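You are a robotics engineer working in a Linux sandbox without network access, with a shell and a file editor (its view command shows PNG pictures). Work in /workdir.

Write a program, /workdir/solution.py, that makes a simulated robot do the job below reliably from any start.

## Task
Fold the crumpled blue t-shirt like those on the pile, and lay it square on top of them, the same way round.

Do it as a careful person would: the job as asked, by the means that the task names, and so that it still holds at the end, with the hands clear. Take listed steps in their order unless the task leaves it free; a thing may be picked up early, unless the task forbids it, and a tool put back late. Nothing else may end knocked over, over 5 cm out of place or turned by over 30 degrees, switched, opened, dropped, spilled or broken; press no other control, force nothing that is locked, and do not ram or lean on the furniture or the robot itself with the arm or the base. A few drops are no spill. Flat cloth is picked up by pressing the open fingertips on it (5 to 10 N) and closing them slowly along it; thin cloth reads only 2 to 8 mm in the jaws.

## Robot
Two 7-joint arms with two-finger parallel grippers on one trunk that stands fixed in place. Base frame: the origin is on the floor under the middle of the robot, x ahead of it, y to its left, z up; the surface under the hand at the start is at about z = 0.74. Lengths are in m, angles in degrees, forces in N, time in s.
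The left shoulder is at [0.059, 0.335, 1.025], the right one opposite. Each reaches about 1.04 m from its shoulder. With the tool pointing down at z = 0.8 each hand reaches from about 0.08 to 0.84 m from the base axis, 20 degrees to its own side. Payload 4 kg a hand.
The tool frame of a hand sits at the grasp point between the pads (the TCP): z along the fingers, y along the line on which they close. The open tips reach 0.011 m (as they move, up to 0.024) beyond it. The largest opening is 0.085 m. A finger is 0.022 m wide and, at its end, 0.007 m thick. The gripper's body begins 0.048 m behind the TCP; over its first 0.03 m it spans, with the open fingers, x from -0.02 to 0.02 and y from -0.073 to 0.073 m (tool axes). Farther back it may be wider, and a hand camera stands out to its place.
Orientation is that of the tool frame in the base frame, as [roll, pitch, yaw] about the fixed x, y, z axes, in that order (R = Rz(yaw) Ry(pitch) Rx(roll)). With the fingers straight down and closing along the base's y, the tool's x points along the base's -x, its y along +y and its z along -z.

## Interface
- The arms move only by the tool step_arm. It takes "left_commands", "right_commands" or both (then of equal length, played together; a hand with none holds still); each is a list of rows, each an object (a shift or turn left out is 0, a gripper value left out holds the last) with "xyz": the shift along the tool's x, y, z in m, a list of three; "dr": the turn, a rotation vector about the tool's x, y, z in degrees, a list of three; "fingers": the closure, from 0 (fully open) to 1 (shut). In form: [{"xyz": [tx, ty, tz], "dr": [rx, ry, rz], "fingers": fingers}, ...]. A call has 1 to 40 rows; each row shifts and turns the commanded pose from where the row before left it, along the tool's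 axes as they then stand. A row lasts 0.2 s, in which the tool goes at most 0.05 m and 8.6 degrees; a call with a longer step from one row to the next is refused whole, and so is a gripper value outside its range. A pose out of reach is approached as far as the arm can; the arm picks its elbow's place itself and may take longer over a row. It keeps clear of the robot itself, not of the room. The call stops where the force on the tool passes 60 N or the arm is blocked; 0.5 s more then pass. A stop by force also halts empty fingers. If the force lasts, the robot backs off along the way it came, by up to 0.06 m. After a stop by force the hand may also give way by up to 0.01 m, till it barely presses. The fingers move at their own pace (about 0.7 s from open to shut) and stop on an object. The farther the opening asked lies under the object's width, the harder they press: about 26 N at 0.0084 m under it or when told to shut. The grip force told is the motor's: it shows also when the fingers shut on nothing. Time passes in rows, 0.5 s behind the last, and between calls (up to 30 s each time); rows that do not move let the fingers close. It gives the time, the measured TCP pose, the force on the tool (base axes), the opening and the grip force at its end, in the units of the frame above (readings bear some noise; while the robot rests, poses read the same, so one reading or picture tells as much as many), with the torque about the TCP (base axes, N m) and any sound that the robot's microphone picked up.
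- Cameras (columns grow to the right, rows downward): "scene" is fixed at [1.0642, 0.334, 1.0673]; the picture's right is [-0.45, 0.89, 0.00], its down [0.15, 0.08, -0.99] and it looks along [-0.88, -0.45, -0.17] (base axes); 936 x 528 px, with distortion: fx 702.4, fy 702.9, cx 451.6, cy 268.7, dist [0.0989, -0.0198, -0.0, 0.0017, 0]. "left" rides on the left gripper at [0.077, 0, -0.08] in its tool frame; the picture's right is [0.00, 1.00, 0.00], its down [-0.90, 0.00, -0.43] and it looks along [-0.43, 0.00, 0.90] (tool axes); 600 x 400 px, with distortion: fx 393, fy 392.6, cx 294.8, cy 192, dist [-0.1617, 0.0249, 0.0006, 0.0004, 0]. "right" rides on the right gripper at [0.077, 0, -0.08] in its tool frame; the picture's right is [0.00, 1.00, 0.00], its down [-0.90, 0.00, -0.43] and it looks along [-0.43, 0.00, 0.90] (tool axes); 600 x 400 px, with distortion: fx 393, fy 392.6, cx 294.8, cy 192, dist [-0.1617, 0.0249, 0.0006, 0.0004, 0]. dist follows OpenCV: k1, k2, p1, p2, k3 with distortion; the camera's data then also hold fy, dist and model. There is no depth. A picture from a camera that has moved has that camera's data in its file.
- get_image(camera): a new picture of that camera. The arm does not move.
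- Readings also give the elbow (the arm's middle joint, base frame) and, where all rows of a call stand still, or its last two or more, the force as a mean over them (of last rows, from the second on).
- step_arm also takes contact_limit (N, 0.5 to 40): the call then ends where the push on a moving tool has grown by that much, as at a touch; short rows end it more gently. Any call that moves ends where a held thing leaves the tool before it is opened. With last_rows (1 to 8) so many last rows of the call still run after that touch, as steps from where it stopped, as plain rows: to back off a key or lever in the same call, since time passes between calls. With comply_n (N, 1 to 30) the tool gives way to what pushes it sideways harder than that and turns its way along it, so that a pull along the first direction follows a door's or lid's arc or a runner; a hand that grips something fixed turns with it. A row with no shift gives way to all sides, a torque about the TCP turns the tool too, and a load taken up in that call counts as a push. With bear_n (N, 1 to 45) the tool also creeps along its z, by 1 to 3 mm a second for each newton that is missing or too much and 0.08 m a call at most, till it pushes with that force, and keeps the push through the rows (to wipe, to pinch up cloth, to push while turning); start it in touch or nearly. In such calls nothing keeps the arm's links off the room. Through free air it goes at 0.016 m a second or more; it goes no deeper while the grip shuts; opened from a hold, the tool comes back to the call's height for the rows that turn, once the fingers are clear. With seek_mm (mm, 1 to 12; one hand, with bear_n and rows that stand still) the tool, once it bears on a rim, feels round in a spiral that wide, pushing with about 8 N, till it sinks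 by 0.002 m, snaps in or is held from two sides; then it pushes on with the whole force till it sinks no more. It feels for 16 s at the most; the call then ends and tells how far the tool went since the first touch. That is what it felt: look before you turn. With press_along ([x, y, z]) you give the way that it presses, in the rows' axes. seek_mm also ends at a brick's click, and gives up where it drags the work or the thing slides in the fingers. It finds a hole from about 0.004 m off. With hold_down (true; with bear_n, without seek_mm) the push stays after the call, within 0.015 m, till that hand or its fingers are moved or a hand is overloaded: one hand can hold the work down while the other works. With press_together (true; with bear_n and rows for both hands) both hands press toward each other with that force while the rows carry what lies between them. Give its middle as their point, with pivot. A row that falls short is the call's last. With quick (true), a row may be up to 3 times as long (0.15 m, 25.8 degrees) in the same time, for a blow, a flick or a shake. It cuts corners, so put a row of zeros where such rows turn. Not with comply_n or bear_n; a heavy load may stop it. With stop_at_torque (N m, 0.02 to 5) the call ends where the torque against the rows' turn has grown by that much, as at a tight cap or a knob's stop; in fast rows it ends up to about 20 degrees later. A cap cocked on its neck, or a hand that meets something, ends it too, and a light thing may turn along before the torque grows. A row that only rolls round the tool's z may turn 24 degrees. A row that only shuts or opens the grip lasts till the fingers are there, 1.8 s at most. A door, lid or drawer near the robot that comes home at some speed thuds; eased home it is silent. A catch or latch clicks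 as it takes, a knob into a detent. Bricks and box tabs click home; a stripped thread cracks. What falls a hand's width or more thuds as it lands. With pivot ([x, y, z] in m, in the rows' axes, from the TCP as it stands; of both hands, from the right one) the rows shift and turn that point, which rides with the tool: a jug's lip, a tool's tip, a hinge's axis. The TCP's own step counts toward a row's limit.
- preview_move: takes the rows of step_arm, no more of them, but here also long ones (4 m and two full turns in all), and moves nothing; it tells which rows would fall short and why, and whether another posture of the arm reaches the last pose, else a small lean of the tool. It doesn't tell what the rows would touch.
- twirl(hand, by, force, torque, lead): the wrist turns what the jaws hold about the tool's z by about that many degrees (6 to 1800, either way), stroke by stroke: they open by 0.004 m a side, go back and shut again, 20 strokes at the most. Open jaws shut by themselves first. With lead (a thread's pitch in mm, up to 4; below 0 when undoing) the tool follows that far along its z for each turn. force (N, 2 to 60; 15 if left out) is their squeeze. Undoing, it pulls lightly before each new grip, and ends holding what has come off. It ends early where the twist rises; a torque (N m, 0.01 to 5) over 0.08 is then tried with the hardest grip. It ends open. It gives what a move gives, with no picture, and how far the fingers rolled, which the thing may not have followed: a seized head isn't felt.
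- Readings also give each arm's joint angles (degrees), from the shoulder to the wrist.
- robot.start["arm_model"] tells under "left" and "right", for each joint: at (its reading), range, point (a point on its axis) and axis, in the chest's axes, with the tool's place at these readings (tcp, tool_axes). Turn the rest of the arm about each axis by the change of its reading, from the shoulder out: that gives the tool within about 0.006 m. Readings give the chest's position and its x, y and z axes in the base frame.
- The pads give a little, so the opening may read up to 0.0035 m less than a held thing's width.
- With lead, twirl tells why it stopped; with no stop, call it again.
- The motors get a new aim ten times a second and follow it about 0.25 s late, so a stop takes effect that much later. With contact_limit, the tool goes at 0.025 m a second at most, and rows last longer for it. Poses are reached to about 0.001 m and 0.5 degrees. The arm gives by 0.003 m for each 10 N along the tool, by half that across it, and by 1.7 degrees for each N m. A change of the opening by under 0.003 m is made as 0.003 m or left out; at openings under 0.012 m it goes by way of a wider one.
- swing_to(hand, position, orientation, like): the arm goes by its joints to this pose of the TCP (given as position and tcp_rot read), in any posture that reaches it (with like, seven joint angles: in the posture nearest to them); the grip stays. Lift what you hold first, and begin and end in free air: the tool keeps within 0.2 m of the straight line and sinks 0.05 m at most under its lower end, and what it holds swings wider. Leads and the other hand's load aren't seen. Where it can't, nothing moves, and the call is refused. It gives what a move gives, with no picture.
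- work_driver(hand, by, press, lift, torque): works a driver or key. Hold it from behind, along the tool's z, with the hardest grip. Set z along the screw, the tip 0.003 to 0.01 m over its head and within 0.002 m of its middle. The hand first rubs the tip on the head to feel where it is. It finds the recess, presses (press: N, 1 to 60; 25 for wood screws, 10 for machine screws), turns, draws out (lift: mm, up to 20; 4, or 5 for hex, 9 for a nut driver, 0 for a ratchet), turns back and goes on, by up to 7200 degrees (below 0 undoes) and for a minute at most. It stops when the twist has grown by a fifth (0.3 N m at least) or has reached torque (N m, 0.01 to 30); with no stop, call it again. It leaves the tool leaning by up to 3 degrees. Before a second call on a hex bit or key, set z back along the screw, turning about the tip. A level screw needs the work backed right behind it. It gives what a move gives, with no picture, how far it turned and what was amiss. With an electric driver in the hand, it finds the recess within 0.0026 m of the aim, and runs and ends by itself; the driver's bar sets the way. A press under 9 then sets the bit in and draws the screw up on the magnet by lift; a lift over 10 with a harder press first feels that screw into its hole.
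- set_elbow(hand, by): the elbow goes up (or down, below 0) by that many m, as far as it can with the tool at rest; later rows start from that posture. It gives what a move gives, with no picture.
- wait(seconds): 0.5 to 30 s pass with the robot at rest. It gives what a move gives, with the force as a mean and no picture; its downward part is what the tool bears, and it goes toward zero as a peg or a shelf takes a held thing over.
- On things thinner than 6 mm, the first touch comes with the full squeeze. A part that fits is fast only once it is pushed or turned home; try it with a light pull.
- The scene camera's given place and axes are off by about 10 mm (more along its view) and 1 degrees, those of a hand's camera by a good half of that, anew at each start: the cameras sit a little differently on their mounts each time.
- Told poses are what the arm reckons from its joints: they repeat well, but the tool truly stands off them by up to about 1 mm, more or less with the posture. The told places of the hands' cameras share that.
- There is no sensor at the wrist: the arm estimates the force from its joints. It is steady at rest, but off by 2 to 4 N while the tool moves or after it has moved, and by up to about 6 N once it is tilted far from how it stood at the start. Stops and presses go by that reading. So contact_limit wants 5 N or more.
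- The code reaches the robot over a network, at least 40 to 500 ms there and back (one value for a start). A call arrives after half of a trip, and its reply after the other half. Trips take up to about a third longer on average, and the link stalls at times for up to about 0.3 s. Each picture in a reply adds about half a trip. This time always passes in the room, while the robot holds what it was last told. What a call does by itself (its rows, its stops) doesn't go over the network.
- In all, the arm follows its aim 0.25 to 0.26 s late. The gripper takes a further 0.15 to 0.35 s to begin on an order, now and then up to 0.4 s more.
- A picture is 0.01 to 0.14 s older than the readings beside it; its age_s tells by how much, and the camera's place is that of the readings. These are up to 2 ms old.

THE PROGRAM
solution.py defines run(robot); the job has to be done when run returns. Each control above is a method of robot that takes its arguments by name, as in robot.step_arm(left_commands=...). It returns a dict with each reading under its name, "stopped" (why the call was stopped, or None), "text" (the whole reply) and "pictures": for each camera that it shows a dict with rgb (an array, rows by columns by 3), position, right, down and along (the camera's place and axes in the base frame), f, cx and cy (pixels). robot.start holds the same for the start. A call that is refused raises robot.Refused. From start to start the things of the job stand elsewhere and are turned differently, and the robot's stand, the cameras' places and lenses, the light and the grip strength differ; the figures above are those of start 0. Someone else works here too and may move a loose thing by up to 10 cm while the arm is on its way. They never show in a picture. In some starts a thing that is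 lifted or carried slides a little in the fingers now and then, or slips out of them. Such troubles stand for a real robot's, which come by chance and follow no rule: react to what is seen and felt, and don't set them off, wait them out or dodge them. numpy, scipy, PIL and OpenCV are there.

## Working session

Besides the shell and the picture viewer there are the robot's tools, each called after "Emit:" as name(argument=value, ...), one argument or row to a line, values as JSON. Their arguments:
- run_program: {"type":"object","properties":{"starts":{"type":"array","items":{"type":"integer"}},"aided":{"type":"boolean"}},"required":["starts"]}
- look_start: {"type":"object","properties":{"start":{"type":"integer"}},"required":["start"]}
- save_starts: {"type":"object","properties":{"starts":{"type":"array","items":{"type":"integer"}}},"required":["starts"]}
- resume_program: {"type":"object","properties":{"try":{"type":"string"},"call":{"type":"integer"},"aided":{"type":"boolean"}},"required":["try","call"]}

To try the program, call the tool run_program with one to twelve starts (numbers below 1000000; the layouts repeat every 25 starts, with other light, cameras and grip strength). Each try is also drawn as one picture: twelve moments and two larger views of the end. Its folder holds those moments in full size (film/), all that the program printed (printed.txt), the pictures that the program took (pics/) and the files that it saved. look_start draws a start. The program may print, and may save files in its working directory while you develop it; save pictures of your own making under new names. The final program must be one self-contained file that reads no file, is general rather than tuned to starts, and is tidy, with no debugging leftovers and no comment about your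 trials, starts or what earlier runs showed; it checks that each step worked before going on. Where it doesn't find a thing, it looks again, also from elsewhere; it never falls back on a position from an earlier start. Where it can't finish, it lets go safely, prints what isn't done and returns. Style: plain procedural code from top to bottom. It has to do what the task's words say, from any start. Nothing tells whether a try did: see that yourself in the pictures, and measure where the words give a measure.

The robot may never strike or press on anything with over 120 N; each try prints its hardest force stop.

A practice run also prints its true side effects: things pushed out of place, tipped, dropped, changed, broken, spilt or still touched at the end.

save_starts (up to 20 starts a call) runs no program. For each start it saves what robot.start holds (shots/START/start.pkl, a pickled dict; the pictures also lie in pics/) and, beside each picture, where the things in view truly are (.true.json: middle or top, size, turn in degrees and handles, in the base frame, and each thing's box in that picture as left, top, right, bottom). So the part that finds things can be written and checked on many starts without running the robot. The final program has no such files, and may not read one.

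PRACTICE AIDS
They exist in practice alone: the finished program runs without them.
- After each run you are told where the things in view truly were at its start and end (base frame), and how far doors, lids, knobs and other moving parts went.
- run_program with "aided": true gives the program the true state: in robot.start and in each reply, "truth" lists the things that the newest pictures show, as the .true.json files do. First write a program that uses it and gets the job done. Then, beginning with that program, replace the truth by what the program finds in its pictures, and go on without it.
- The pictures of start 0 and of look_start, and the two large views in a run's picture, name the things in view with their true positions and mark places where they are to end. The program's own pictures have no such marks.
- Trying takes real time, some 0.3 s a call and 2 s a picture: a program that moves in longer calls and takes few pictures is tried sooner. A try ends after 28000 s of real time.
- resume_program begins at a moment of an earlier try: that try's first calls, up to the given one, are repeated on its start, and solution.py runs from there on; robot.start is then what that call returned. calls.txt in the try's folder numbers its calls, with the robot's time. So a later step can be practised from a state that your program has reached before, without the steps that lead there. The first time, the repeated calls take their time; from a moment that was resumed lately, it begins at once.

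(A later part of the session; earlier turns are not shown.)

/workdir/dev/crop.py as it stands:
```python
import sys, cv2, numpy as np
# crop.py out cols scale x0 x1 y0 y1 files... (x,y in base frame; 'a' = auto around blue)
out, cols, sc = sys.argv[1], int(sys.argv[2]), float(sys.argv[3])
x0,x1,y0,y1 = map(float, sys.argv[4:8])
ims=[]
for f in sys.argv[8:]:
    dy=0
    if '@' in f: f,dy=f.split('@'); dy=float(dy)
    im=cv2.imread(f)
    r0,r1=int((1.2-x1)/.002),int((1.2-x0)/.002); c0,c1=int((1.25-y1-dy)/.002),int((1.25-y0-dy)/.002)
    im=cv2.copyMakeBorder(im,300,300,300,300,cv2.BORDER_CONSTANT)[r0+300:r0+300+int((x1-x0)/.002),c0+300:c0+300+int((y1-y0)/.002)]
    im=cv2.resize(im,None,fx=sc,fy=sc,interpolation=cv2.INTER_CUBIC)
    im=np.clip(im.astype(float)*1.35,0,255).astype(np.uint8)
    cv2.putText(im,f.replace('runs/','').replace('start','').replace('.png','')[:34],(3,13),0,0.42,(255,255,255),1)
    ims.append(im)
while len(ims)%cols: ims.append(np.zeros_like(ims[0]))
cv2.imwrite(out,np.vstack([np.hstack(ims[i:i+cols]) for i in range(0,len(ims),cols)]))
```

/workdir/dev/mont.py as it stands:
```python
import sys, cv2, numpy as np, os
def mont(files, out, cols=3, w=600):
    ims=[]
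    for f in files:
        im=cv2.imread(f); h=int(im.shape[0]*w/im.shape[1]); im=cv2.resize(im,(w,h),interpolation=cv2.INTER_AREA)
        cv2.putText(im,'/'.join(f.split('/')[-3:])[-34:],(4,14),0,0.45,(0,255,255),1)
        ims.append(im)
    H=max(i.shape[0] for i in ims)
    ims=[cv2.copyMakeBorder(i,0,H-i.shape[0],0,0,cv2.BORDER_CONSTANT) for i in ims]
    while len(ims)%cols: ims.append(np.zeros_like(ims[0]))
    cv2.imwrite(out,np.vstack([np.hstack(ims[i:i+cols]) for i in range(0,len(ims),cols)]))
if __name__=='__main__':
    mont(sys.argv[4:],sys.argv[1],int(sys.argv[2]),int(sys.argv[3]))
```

```bash
cd /workdir; ls runs/023_start369/o_* runs/023_start335/o_*pile* runs/023_start395/o_*| xargs -n1 basename | tr '\n' ' '; python3 dev/crop.py dev/m.png 4 1.3 0.15 0.85 -0.3 0.3 runs/023_start335/o_013_pile_outline.png@-0.1 runs/023_start335/o_106_pile_outline.png@0.06 runs/023_start369/o_077_pile_outline.png@-0.44 runs/023_start369/o_126_pile_outline.png@-0.64 2>&1 | tail -1; grep -A12 'slide_pile t=232' runs/023_start369/log.txt | cut -c1-260;  grep -A8 'slide_pile t=22' runs/023_start335/log.txt | cut -c1-260
```

```text
o_008_pile_outline.png o_013_pile_outline.png o_106_pile_outline.png o_109_pile_outline.png o_112_pile_outline.png o_115_pile_outline.png o_118_pile_outline.png o_005_survey.png o_008_pile_outline.png o_008_table_edges.png o_011_spread_shirt.png o_017_take_two_tips.png o_026_spread_shirt.png o_035_spread_shirt.png o_039_fold_sleeve.png o_046_fold_sleeve.png o_052_fold_sides.png o_065_fold_sides.png o_072_pile_outline.png o_077_pile_outline.png o_080_pile_outline.png o_083_pile_outline.png o_086_pile_outline.png o_089_pile_outline.png o_093_spread_shirt.png o_099_take_two_tips.png o_108_spread_shirt.png o_114_take_two_tips.png o_126_pile_outline.png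 o_129_faults.png o_005_survey.png o_008_survey.png o_014_survey.png o_017_survey.png > slide_pile t=232 call 72 -0.383
   #73 step_ t=235.8 dt=4.2 real=3 l p[0.502, 0.3, 1.361] F[1, -2, 0] w0.0851 q[24, 4, 23, 50, 0, 95, -2] r p[0.584, -0.823, 0.898] F[-1, 0, 1] w0.0851 q[-38, 67, 53, 30, -62, 91, -28] 
   #74 step_ t=243.2 dt=7.4 real=13 r p[0.587, -0.57, 0.886] F[2, 0, 0] w0.0851 q[-10, 59, 57, 59, -56, 96, -32] 
   #75 step_ t=247.8 dt=4.6 real=7 l p[0.558, -0.082, 1.2] F[2, 0, 0] w0.0851 q[53, 36, 13, 33, 11, 91, -42] r p[0.557, -0.383, 1.344] F[0, -2, 1] w0.0851 q[18, 18, 56, 37, -30, 105, 18] 
  truth [('works ', [0.522, -0.009, 0.753], None, None, [[0.668, -0.144, 0.761], [0.668, 0.131, 0.749], [0.367, 0.122, 0.749], [0.373, -0.146, 0.755]], 0.796, [0.356, -0.011, 0.742])]
< pile_outline {frame: [0.586, -0.447, -0.477], length: 0.354, width: 0.362, top: 0.795, logo: (-0.004, 0.044)}
   #78 step_ t=251.0 dt=3.2 real=3 l p[0.627, -0.1, 1.2] F[0, -2, 0] w0.0851 q[49, 38, 12, 33, 10, 79, -40] r p[0.626, -0.452, 1.285] F[0, 0, 2] w0.0851 q[4, 27, 52, 36, -38, 99, 25] 
  truth [('works ', [0.522, -0.009, 0.753], None, None, [[0.668, -0.144, 0.761], [0.668, 0.131, 0.749], [0.367, 0.122, 0.749], [0.373, -0.146, 0.755]], 0.796, [0.356, -0.011, 0.742])]
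< pile_outline {frame: [0.587, -0.447, -0.895], length: 0.353, width: 0.364, top: 0.795, logo: (-0.006, 0.044)}
   #81 step_ t=255.0 dt=4.0 real=3 l p[0.487, -0.012, 1.288] F[1, -1, -1] w0.0851 q[56, 23, 13, 38, 14, 98, -40] r p[0.488, -0.312, 1.359] F[0, 0, 0] w0.0851 q[45, 7, 56, 46, -10, 103, 4] 
  truth [('works ', [0.522, -0.009, 0.753], None, None, [[0.668, -0.144, 0.761], [0.668, 0.131, 0.749], [0.367, 0.122, 0.749], [0.373, -0.146, 0.755]], 0.796, [0.356, -0.011, 0.742])]
< pile_outline {frame: [0.584, -0.441, -1.762], length: 0.352, width: 0.361, top: 0.795, logo: (-0.004, 0.038)}
   #84 step_ t=258.1 dt=3.1 real=2 l p[0.627, -0.012, 1.199] F[0, 0, 0] w0.0851 q[43, 35, 12, 34, 8, 86, -33] r p[0.626, -0.313, 1.298] F[-1, -1, 0] w0.0851 q[24, 25, 55, 37, -31, 98, 11] 
> slide_pile t=22 call 8 -0.138
   #9 step_ t=30.7 dt=8.7 real=8 l p[0.5, 0.613, 1.332] F[0, 0, -1] w0.0850 q[-33, 20, 25, 35, -34, 104, 41] r p[0.435, 0.246, 0.893] F[-1, 0, -1] w0.0850 q[55, 62, -22, 33, 30, 86, 21] 
   #10 step_ t=37.1 dt=6.4 real=13 r p[0.434, 0.049, 0.888] F[0, 0, -2] w0.0850 q[40, 51, -25, 63, 28, 85, 24] 
   #11 step_ t=41.5 dt=4.4 real=5 l p[0.406, 0.163, 1.361] F[0, 0, -1] w0.0850 q[19, 1, -21, 51, 19, 103, -32] r p[0.404, -0.137, 1.361] F[-1, 2, 0] w0.0850 q[32, 3, -12, 49, 19, 105, -35] 
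  truth [('works ', [0.55, 0.468, 0.771], None, None, [[0.637, 0.35, 0.766], [0.633, 0.593, 0.742], [0.395, 0.511, 0.745], [0.38, 0.422, 0.746]], 0.843, [0.562, 0.5, 0.742])]
< pile_outline {frame: [0.424, -0.105, -1.79], length: 0.352, width: 0.315, top: 0.793, logo: (-0.005, -0.016)}
< clear_lane [0.202, 0.465, -16.0]
   #14 step_ t=45.6 dt=4.1 real=3 l p[0.412, 0.545, 1.359] F[1, -1, -1] w0.0850 q[-11, 1, 41, 55, -27, 99, 42] r p[0.413, 0.1, 1.285] F[0, 1, -3] w0.0850 q[60, 27, -16, 36, 41, 102, -60] 
  view 16 spread_shirt [[0.474, 0.466, 0.742], [0.505, 0.367, 0.741], [0.64, 0.477, 0.741], [0.378, 0.448, 0.741]] [0.562, 0.5, 0.742] 0.16 0.843
```

View /workdir/dev/m.png

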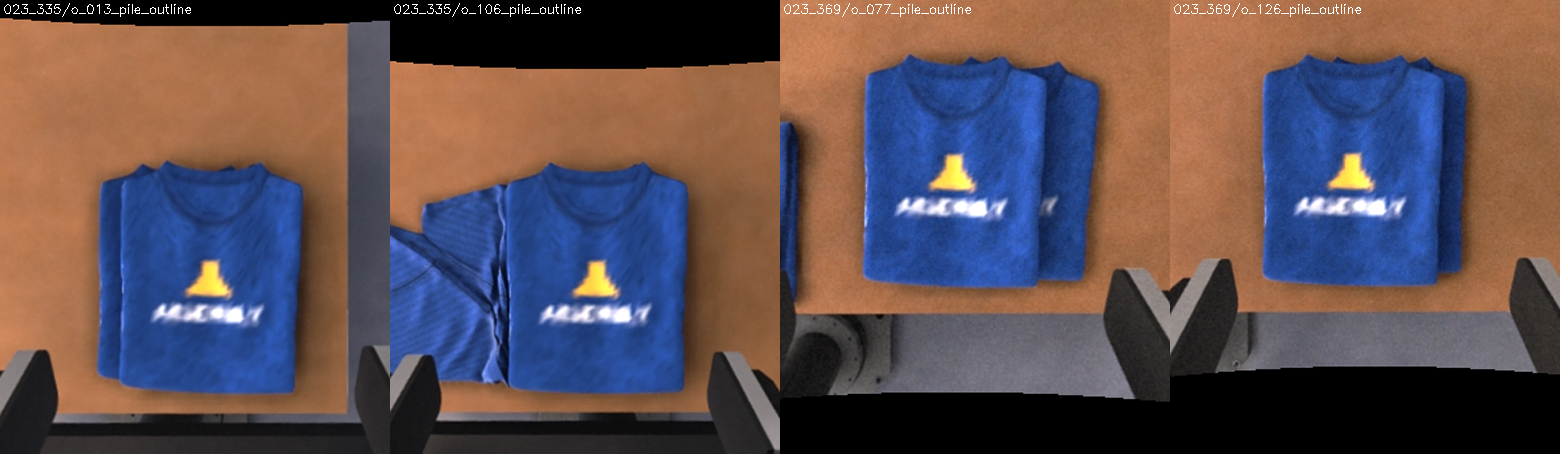

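View /workdir/runs/023_start369/film.png

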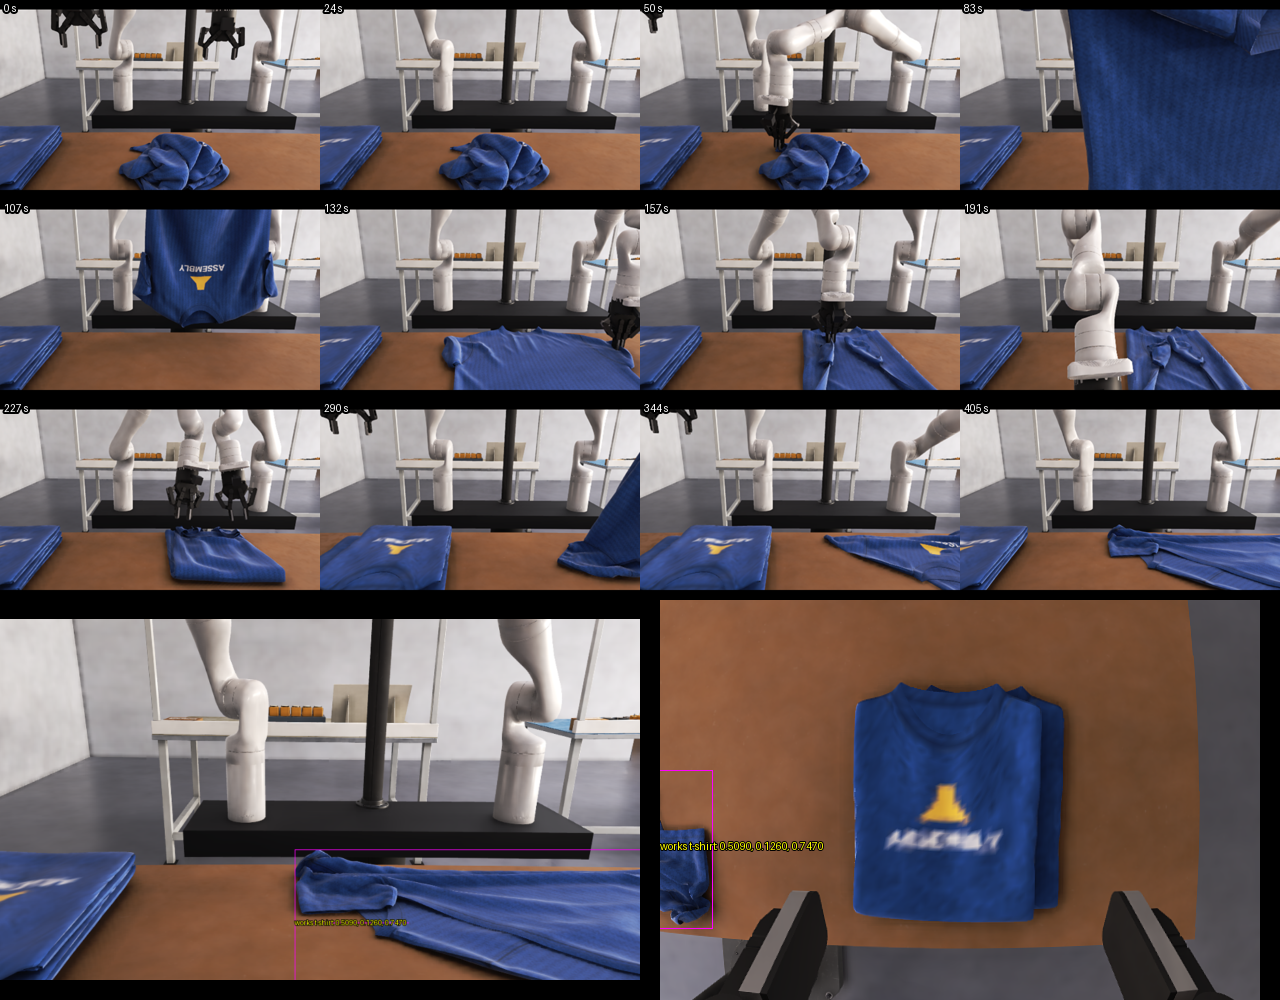

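```bash
cd /workdir; R=runs/023_start; python3 dev/crop.py dev/m.png 4 0.85 0.15 1.1 -0.5 0.5 ${R}300/o_029_spread_shirt.png@0.12 ${R}300/o_071_spread_shirt.png@0.12 ${R}300/o_086_spread_shirt.png@0.12 ${R}315/o_050_spread_shirt.png ${R}315/o_065_spread_shirt.png ${R}315/o_080_spread_shirt.png ${R}315/o_095_spread_shirt.png ${R}389/o_031_spread_shirt.png@0.3 ${R}389/o_046_spread_shirt.png@0.3 ${R}341/o_031_spread_shirt.png@0.07 ${R}341/o_073_spread_shirt.png@0.07 ${R}380/o_084_spread_shirt.png
```

```text
(no output)
```

View /workdir/dev/m.png

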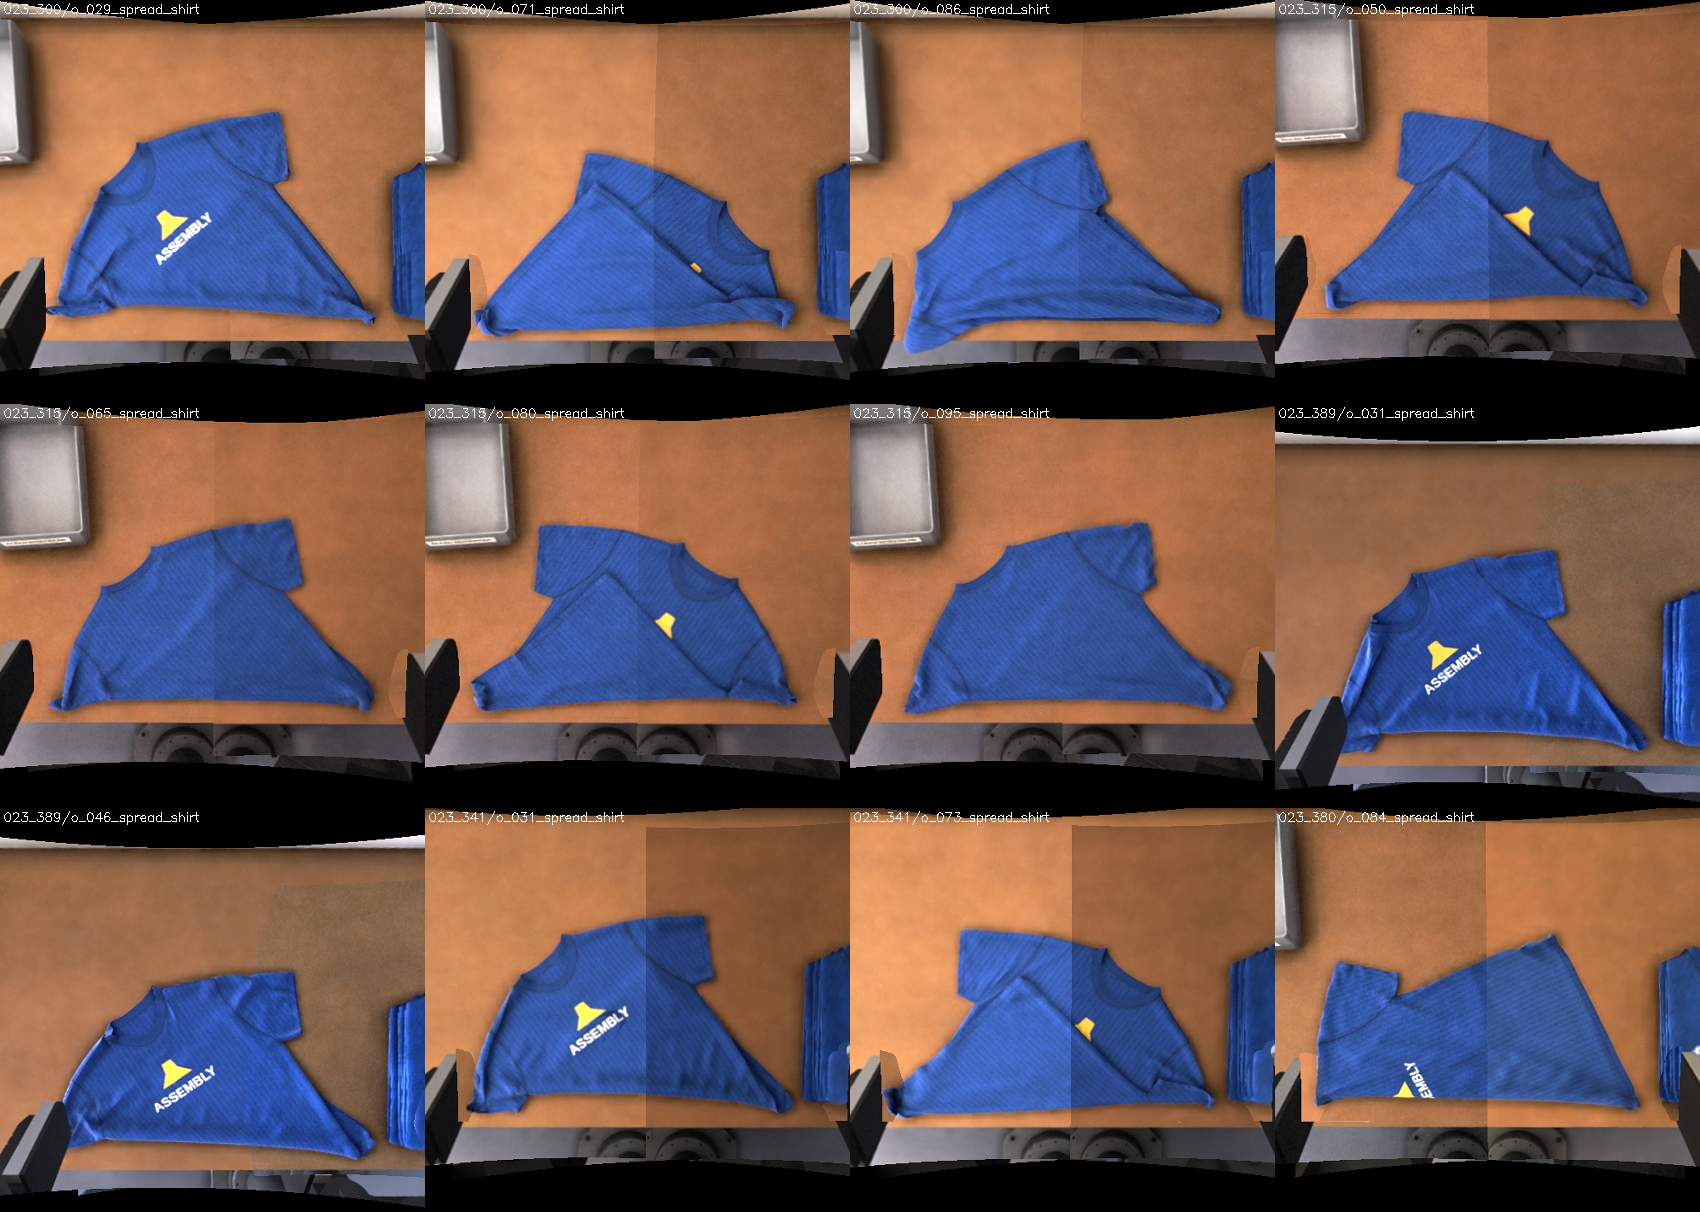

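```bash
cd /workdir; R=runs/023_start; python3 dev/crop.py dev/m.png 4 1.15 0.17 1.07 -0.38 0.38 ${R}353/o_038_spread_shirt.png@0.13 ${R}353/o_055_fold_sides.png@0.13 ${R}353/o_068_fold_sides.png@0.13 ${R}353/o_078_fold_and_stack.png@0.13 ${R}306/o_038_spread_shirt.png@0.18 ${R}306/o_055_fold_sides.png@0.18 ${R}306/o_068_fold_sides.png@0.18 ${R}306/o_078_fold_and_stack.png@0.18 ${R}362/o_038_spread_shirt.png ${R}362/o_055_fold_sides.png ${R}362/o_068_fold_sides.png ${R}362/o_078_fold_and_stack.png
```

```text
(no output)
```

View /workdir/dev/m.png

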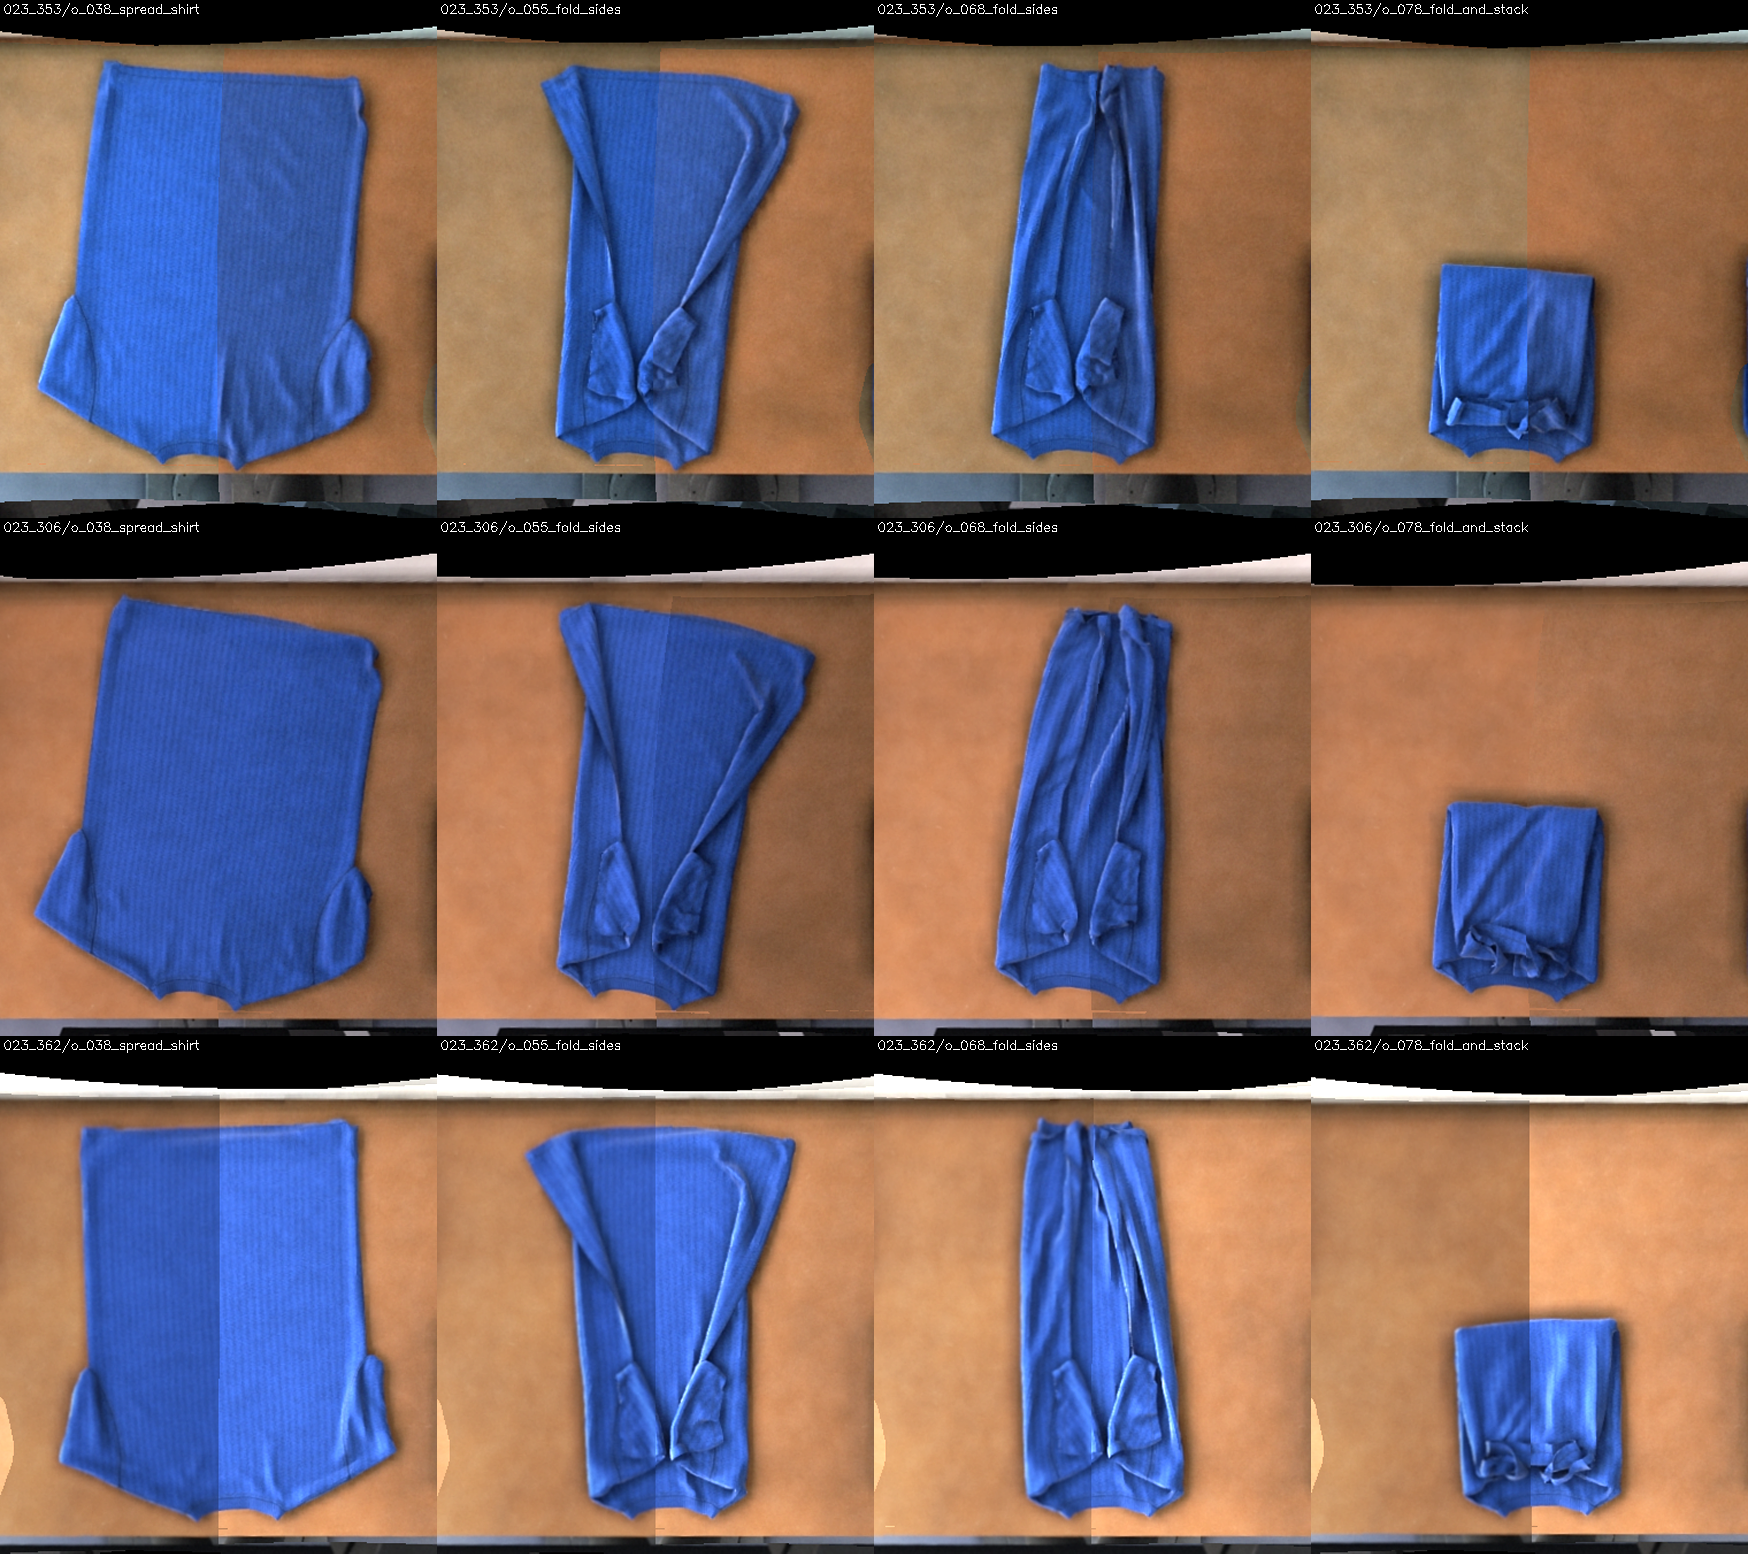

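```bash
cd /workdir; R=runs/023_start; python3 dev/crop.py dev/m.png 4 1.1 0.15 1.08 -0.4 0.4 ${R}300/o_038_spread_shirt.png@0.1 ${R}300/o_047_spread_shirt.png@0.08 ${R}300/o_056_spread_shirt.png@0.08 ${R}315/o_035_spread_shirt.png ${R}335/o_031_spread_shirt.png@0.45 ${R}335/o_040_spread_shirt.png@0.35 ${R}335/o_079_spread_shirt.png@0.35 ${R}335/o_088_spread_shirt.png@0.35 ${R}341/o_040_spread_shirt.png@0.08 ${R}341/o_049_spread_shirt.png ${R}341/o_058_spread_shirt.png ${R}326/o_038_spread_shirt.png@0.3; grep -A9 'lay_out t=125' ${R}300/log.txt | cut -c1-250;  grep -B3 -A7 'lay_out t=154' ${R}300/log.txt | cut -c1-250
```

```text
> lay_out t=125 call 40 0.640 0.660 0.472
   #41 step_ t=129.1 dt=4.4 real=52 l p[0.315, 0.298, 1.425] F[2, 0, 0] w0.0045 q[-22, -17, -7, 55, -15, 106, 8] r p[0.288, -0.09, 1.425] F[1, 0, 0] w0.0039 q[-4, -7, -33, 46, -13, 106, -42] 
   #42 step_ t=131.6 dt=2.5 real=21 l p[0.316, 0.327, 1.43] F[1, -5, 0] w0.0036 q[-21, -16, -4, 54, -13, 106, 13] r p[0.284, -0.123, 1.429] F[1, 5, 0] w0.0039 q[-4, -11, -22, 48, -20, 107, -33] ["stopped in row 2 (left hand): the force on the tool ch
   #43 step_ t=137.0 dt=5.4 real=63 l p[0.973, 0.276, 0.775] F[0, -5, 1] w0.0036 q[0, 79, -13, 30, 19, 29, -6] r p[0.94, -0.166, 0.773] F[0, 5, 2] w0.0039 q[4, 78, -24, 32, 33, 34, -27] 
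   #44 step_ t=140.1 dt=3.1 real=26 l p[0.973, 0.281, 0.833] F[1, -1, 1] w0.0336 q[0, 74, -14, 30, 18, 34, -5] r p[0.94, -0.17, 0.83] F[3, 1, 1] w0.0339 q[4, 74, -25, 32, 32, 39, -26] 
< lay_out [0.953, -0.163]
   #45 step_ t=144.7 dt=4.6 real=5 l p[0.509, 0.232, 1.358] F[0, -1, 1] w0.0852 q[3, 4, -18, 53, 13, 89, -18] r p[0.51, -0.067, 1.352] F[3, 1, 2] w0.0852 q[30, 18, -26, 36, 35, 100, -39] 
  view 47 spread_shirt [[1.013, 0.281, 0.742], [0.972, -0.142, 0.742], [0.463, -0.152, 0.741], [0.438, 0.313, 0.741]] [0.344, 0.063, 0.742] 0.9 0.779
< hem_frame [0.327, 0.103, -4.16]
< body_frame [0.324, 0.057, 0.288]
> pinch t=145 call 47 {left: ([0.989, 0.258], 0), right: ([0.966, -0.141], 0)} [0.675, 0.063]
   #48 step_ t=150.2 dt=5.5 real=18 l p[0.97, 0.258, 0.771] F[1, 0, 0] w0.0423 q[0, 76, -11, 40, 23, 18, -13] r p[0.95, -0.145, 0.768] F[1, 1, 3] w0.0420 q[5, 77, -22, 39, 41, 21, -22] 
   #49 step_ t=154.1 dt=3.9 real=47 l p[0.972, 0.256, 0.767] F[0, -1, 8] w0.0045 q[1, 77, -11, 40, 23, 16, -13] r p[0.95, -0.14, 0.766] F[-2, 6, 8] w0.0039 q[5, 78, -22, 39, 41, 20, -21] 
> lay_out t=154 call 49 0.640 0.660 0.472
   #50 step_ t=159.8 dt=5.7 real=65 l p[0.319, 0.292, 1.429] F[1, -1, -1] w0.0039 q[-17, -15, -6, 53, -14, 107, 6] r p[0.291, -0.082, 1.426] F[1, 1, 0] w0.0036 q[0, -5, -33, 44, -9, 106, -45] 
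   #51 step_ t=162.1 dt=2.3 real=25 l p[0.316, 0.316, 1.43] F[0, -5, 1] w0.0045 q[-17, -16, -3, 53, -13, 107, 9] r p[0.286, -0.11, 1.429] F[0, 6, 1] w0.0039 q[0, -9, -23, 48, -17, 106, -37] ["stopped in row 2 (left hand): the force on the tool change
   #52 step_ t=167.6 dt=5.5 real=61 l p[0.973, 0.259, 0.775] F[0, -5, 1] w0.0039 q[1, 79, -11, 30, 16, 29, -6] r p[0.944, -0.152, 0.776] F[0, 5, 2] w0.0036 q[6, 79, -23, 30, 31, 34, -26] 
   #53 step_ t=171.0 dt=3.4 real=25 l p[0.973, 0.264, 0.834] F[1, 0, 2] w0.0339 q[1, 74, -11, 30, 15, 34, -6] r p[0.946, -0.156, 0.84] F[0, 0, 0] w0.0336 q[5, 74, -24, 28, 29, 40, -24] 
< lay_out [0.958, -0.15]
   #54 step_ t=175.6 dt=4.6 real=4 l p[0.51, 0.234, 1.36] F[0, 0, 1] w0.0852 q[7, 4, -13, 52, 12, 90, -16] r p[0.509, -0.062, 1.348] F[2, 1, 3] w0.0852 q[32, 18, -23, 37, 35, 100, -39] 
  view 56 spread_shirt [[1.009, 0.273, 0.742], [0.971, -0.152, 0.742], [0.442, -0.146, 0.741], [0.453, 0.312, 0.741]] [0.345, 0.067, 0.742] 0.88 0.768
```

View /workdir/dev/m.png

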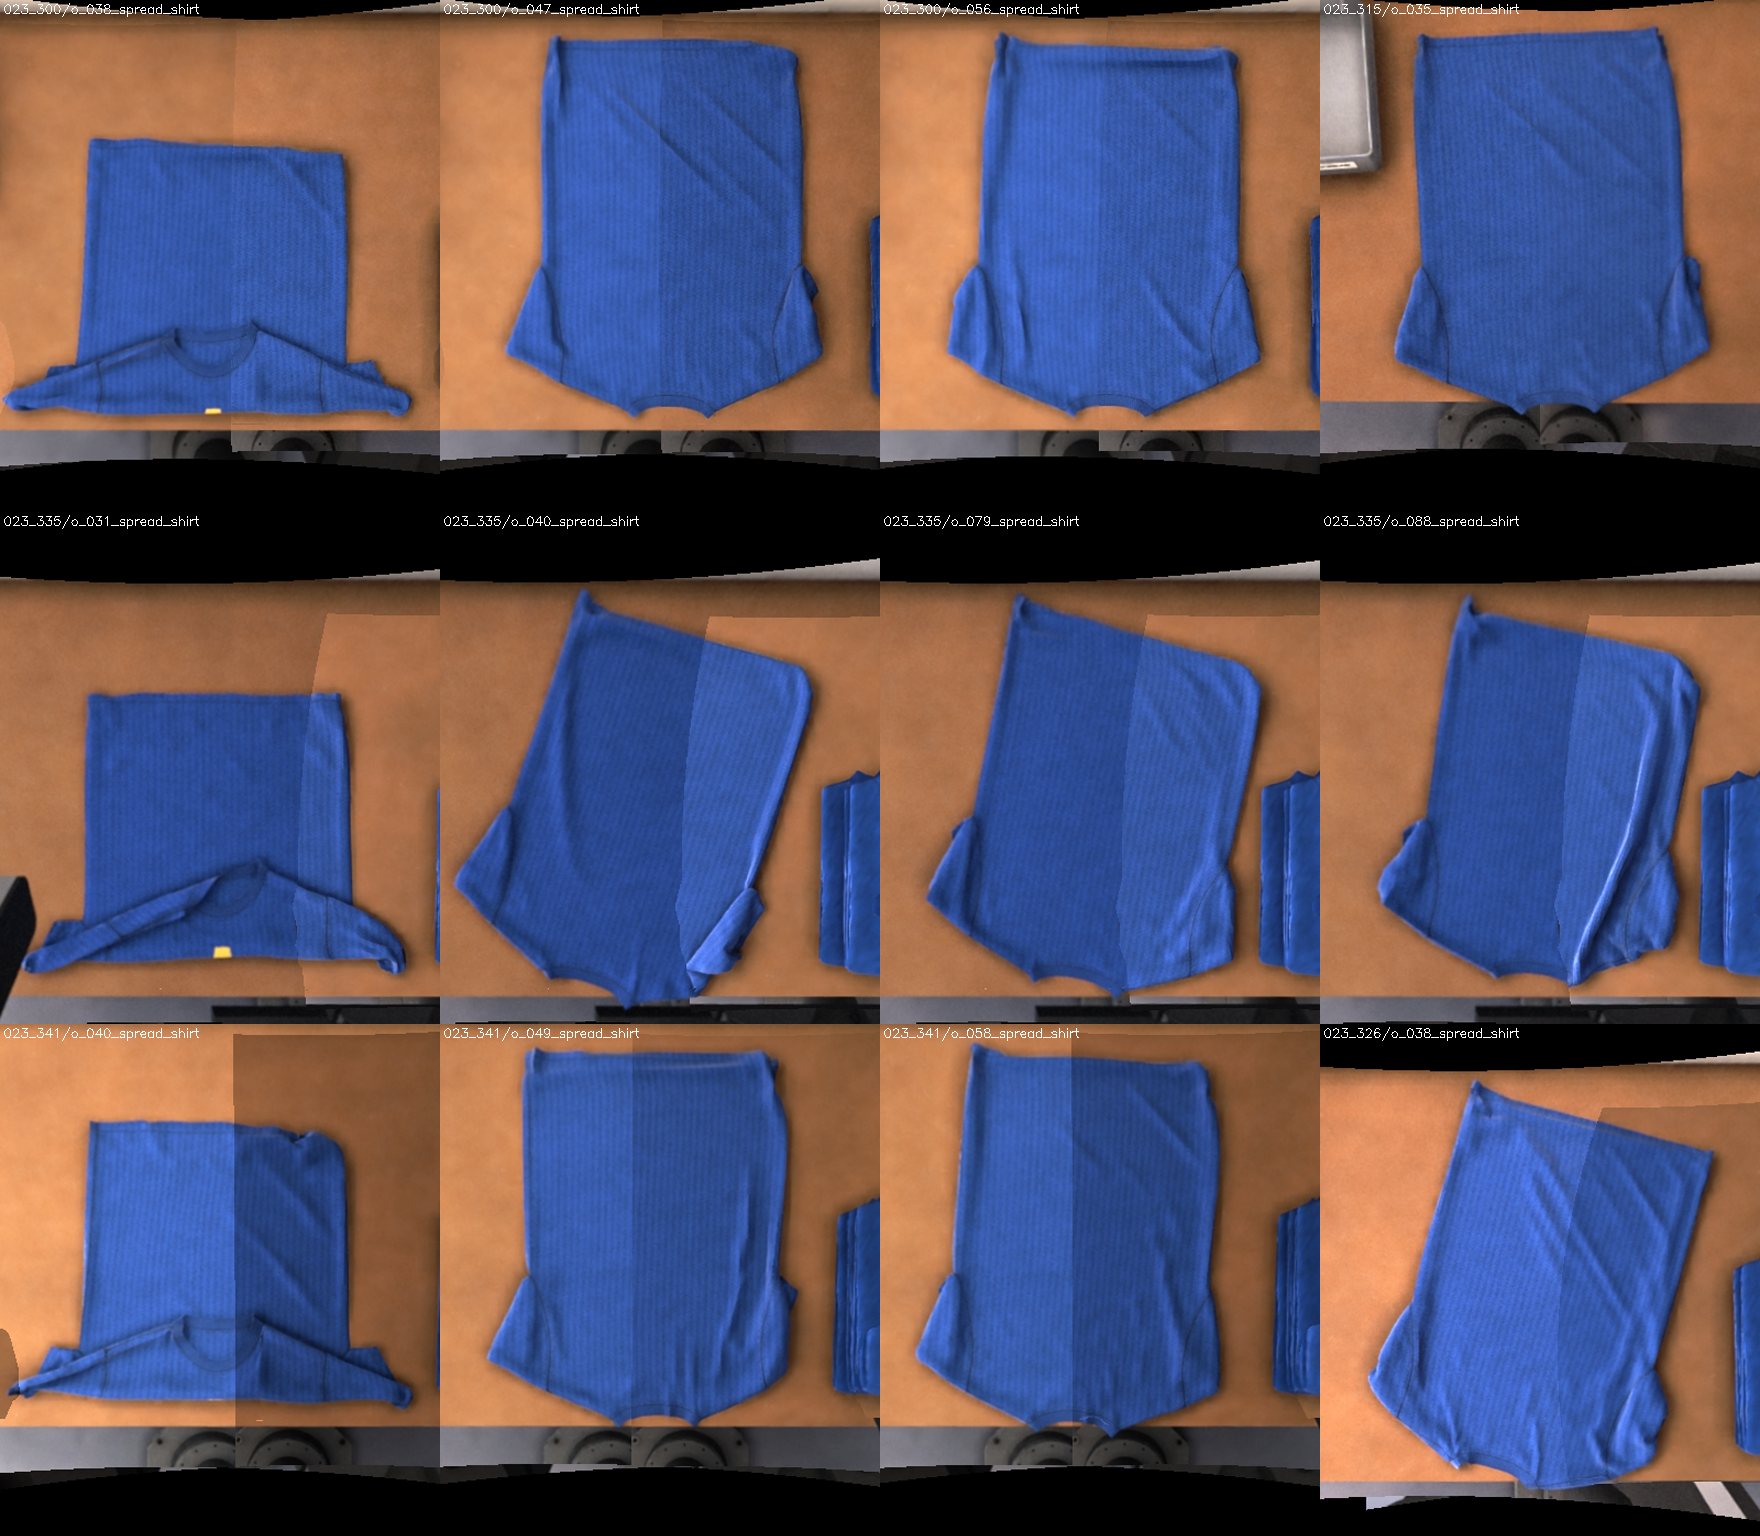

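```bash
cd /workdir; ls runs/023_start395/pics; grep '^   #' runs/023_start395/log.txt | cut -c1-200; cat dev/vis.py | head -30; python3 dev/mont.py dev/m.png 2 800 runs/023_start395/o_00{5,8}_survey.png $(ls runs/023_start395/pics/*right.png | sed -n '3,4p')
```

```text
000_left.json
000_left.png
000_right.json
000_right.png
000_scene.json
000_scene.png
006_left.json
006_left.png
007_right.json
007_right.png
010_left.json
010_left.png
011_right.json
011_right.png
013_left.json
013_left.png
014_right.json
014_right.png
017_left.json
017_left.png
018_right.json
018_right.png
020_left.json
020_left.png
021_right.json
021_right.png
   #1 swing t=8.0 dt=8.0 real=8 l p[0.45, 0.335, 1.1] F[1, -1, -1] w0.0852 q[4, 10, 7, 85, -1, 84, 2] 
   #2 swing t=15.9 dt=7.9 real=10 r p[0.45, -0.335, 1.1] F[-1, -1, 0] w0.0852 q[3, 10, 4, 84, 0, 84, 1] 
   #3 step_ t=18.9 dt=3.0 real=4 l p[0.5, 0.101, 1.361] F[0, 0, -1] w0.0852 q[36, 14, -6, 38, 23, 100, -32] r p[0.501, -0.419, 1.36] F[-1, -4, -2] w0.0852 q[-8, 3, 12, 52, -11, 93, 16] 
   #6 step_ t=22.3 dt=3.4 real=3 l p[0.55, 0.1, 1.34] F[0, 0, -1] w0.0852 q[32, 18, -5, 37, 21, 96, -30] r p[0.549, -0.717, 1.255] F[0, -1, -1] w0.0852 q[-43, 30, 19, 36, -38, 93, 49] 
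   #9 step_ t=25.6 dt=3.3 real=3 l p[0.397, -0.1, 1.266] F[0, 0, -1] w0.0852 q[62, 27, -7, 36, 30, 103, -58] r p[0.397, -0.731, 1.287] F[0, -2, 0] w0.0852 q[-54, 23, 20, 37, -35, 107, 58] 
   #12 step_ t=35.1 dt=9.5 real=8 l p[0.552, 0.232, 1.359] F[0, 0, 0] w0.0852 q[17, 11, 1, 43, 8, 93, -13] r p[0.548, -0.118, 1.345] F[0, -2, 0] w0.0852 q[24, 18, -19, 37, 27, 97, -30] 
   #15 step_ t=37.8 dt=2.7 real=2 l p[0.45, 0.199, 1.359] F[0, 0, -1] w0.0852 q[26, 0, -3, 57, 15, 93, -24] r p[0.451, -0.15, 1.36] F[-2, -1, 0] w0.0852 q[21, 4, -20, 52, 22, 96, -32] 
import json, cv2, numpy as np
def load(path):
    d=json.load(open(path.replace('.png','.json')))
    d={k:(np.array(v) if isinstance(v,list) else v) for k,v in d.items()}
    d['rgb']=cv2.imread(path)[:,:,::-1].copy()
    return d
def project(p,P):
    d=P-p['position']; z=d@p['along']; zz=np.maximum(z,1e-3)
    x=d@p['right']/zz; y=d@p['down']/zz
    k1,k2,p1,p2,k3=p['dist']; r2=x*x+y*y; g=1+k1*r2+k2*r2**2+k3*r2**3
    u=p['f']*(x*g+2*p1*x*y+p2*(r2+2*x*x))+p['cx']; v=p['fy']*(y*g+p1*(r2+2*y*y)+2*p2*x*y)+p['cy']
    h,w=p['rgb'].shape[:2]
    ok=(z>0.02)&(r2<1.6)&(u>=0)&(u<=w-1)&(v>=0)&(v<=h-1)
    return u,v,ok
def ortho(pics,z=0.74,x0=0.0,x1=1.2,y0=-1.0,y1=1.0,res=0.002,grid=True):
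    X,Y=np.meshgrid(np.arange(x1,x0,-res),np.arange(y1,y0,-res),indexing='ij')
    P=np.dstack([X,Y,np.full_like(X,z)])
    out=np.zeros(X.shape+(3,),np.uint8); best=np.full(X.shape,9.)
    for p in pics:
        u,v,ok=project(p,P)
        im=cv2.remap(p['rgb'],u.astype('f'),v.astype('f'),cv2.INTER_LINEAR)
        d=P-p['position']; n=np.linalg.norm(d,axis=2); c=n*n/np.abs(d[...,2])
        c=c+2*(im.max(2)<35)+2*((v>270)&((abs(u-90)<95)|(abs(u-490)<95)))
        m=ok&(c<best); out[m]=im[m]; best[m]=c[m]
    if grid:
        for x in np.arange(np.ceil(x0*10)/10,x1,0.1):
            r=int((x1-x)/res); cv2.line(out,(0,r),(12,r),(255,255,0),1); cv2.putText(out,'%.1f'%x,(14,r+4),0,0.4,(255,255,0),1)
            for y in np.arange(np.ceil(y0*10)/10,y1,0.1):
                cv2.circle(out,(int((y1-y)/res),r),1,(255,255,0),-1)
        for y in np.arange(np.ceil(y0*10)/10,y1,0.1):
```

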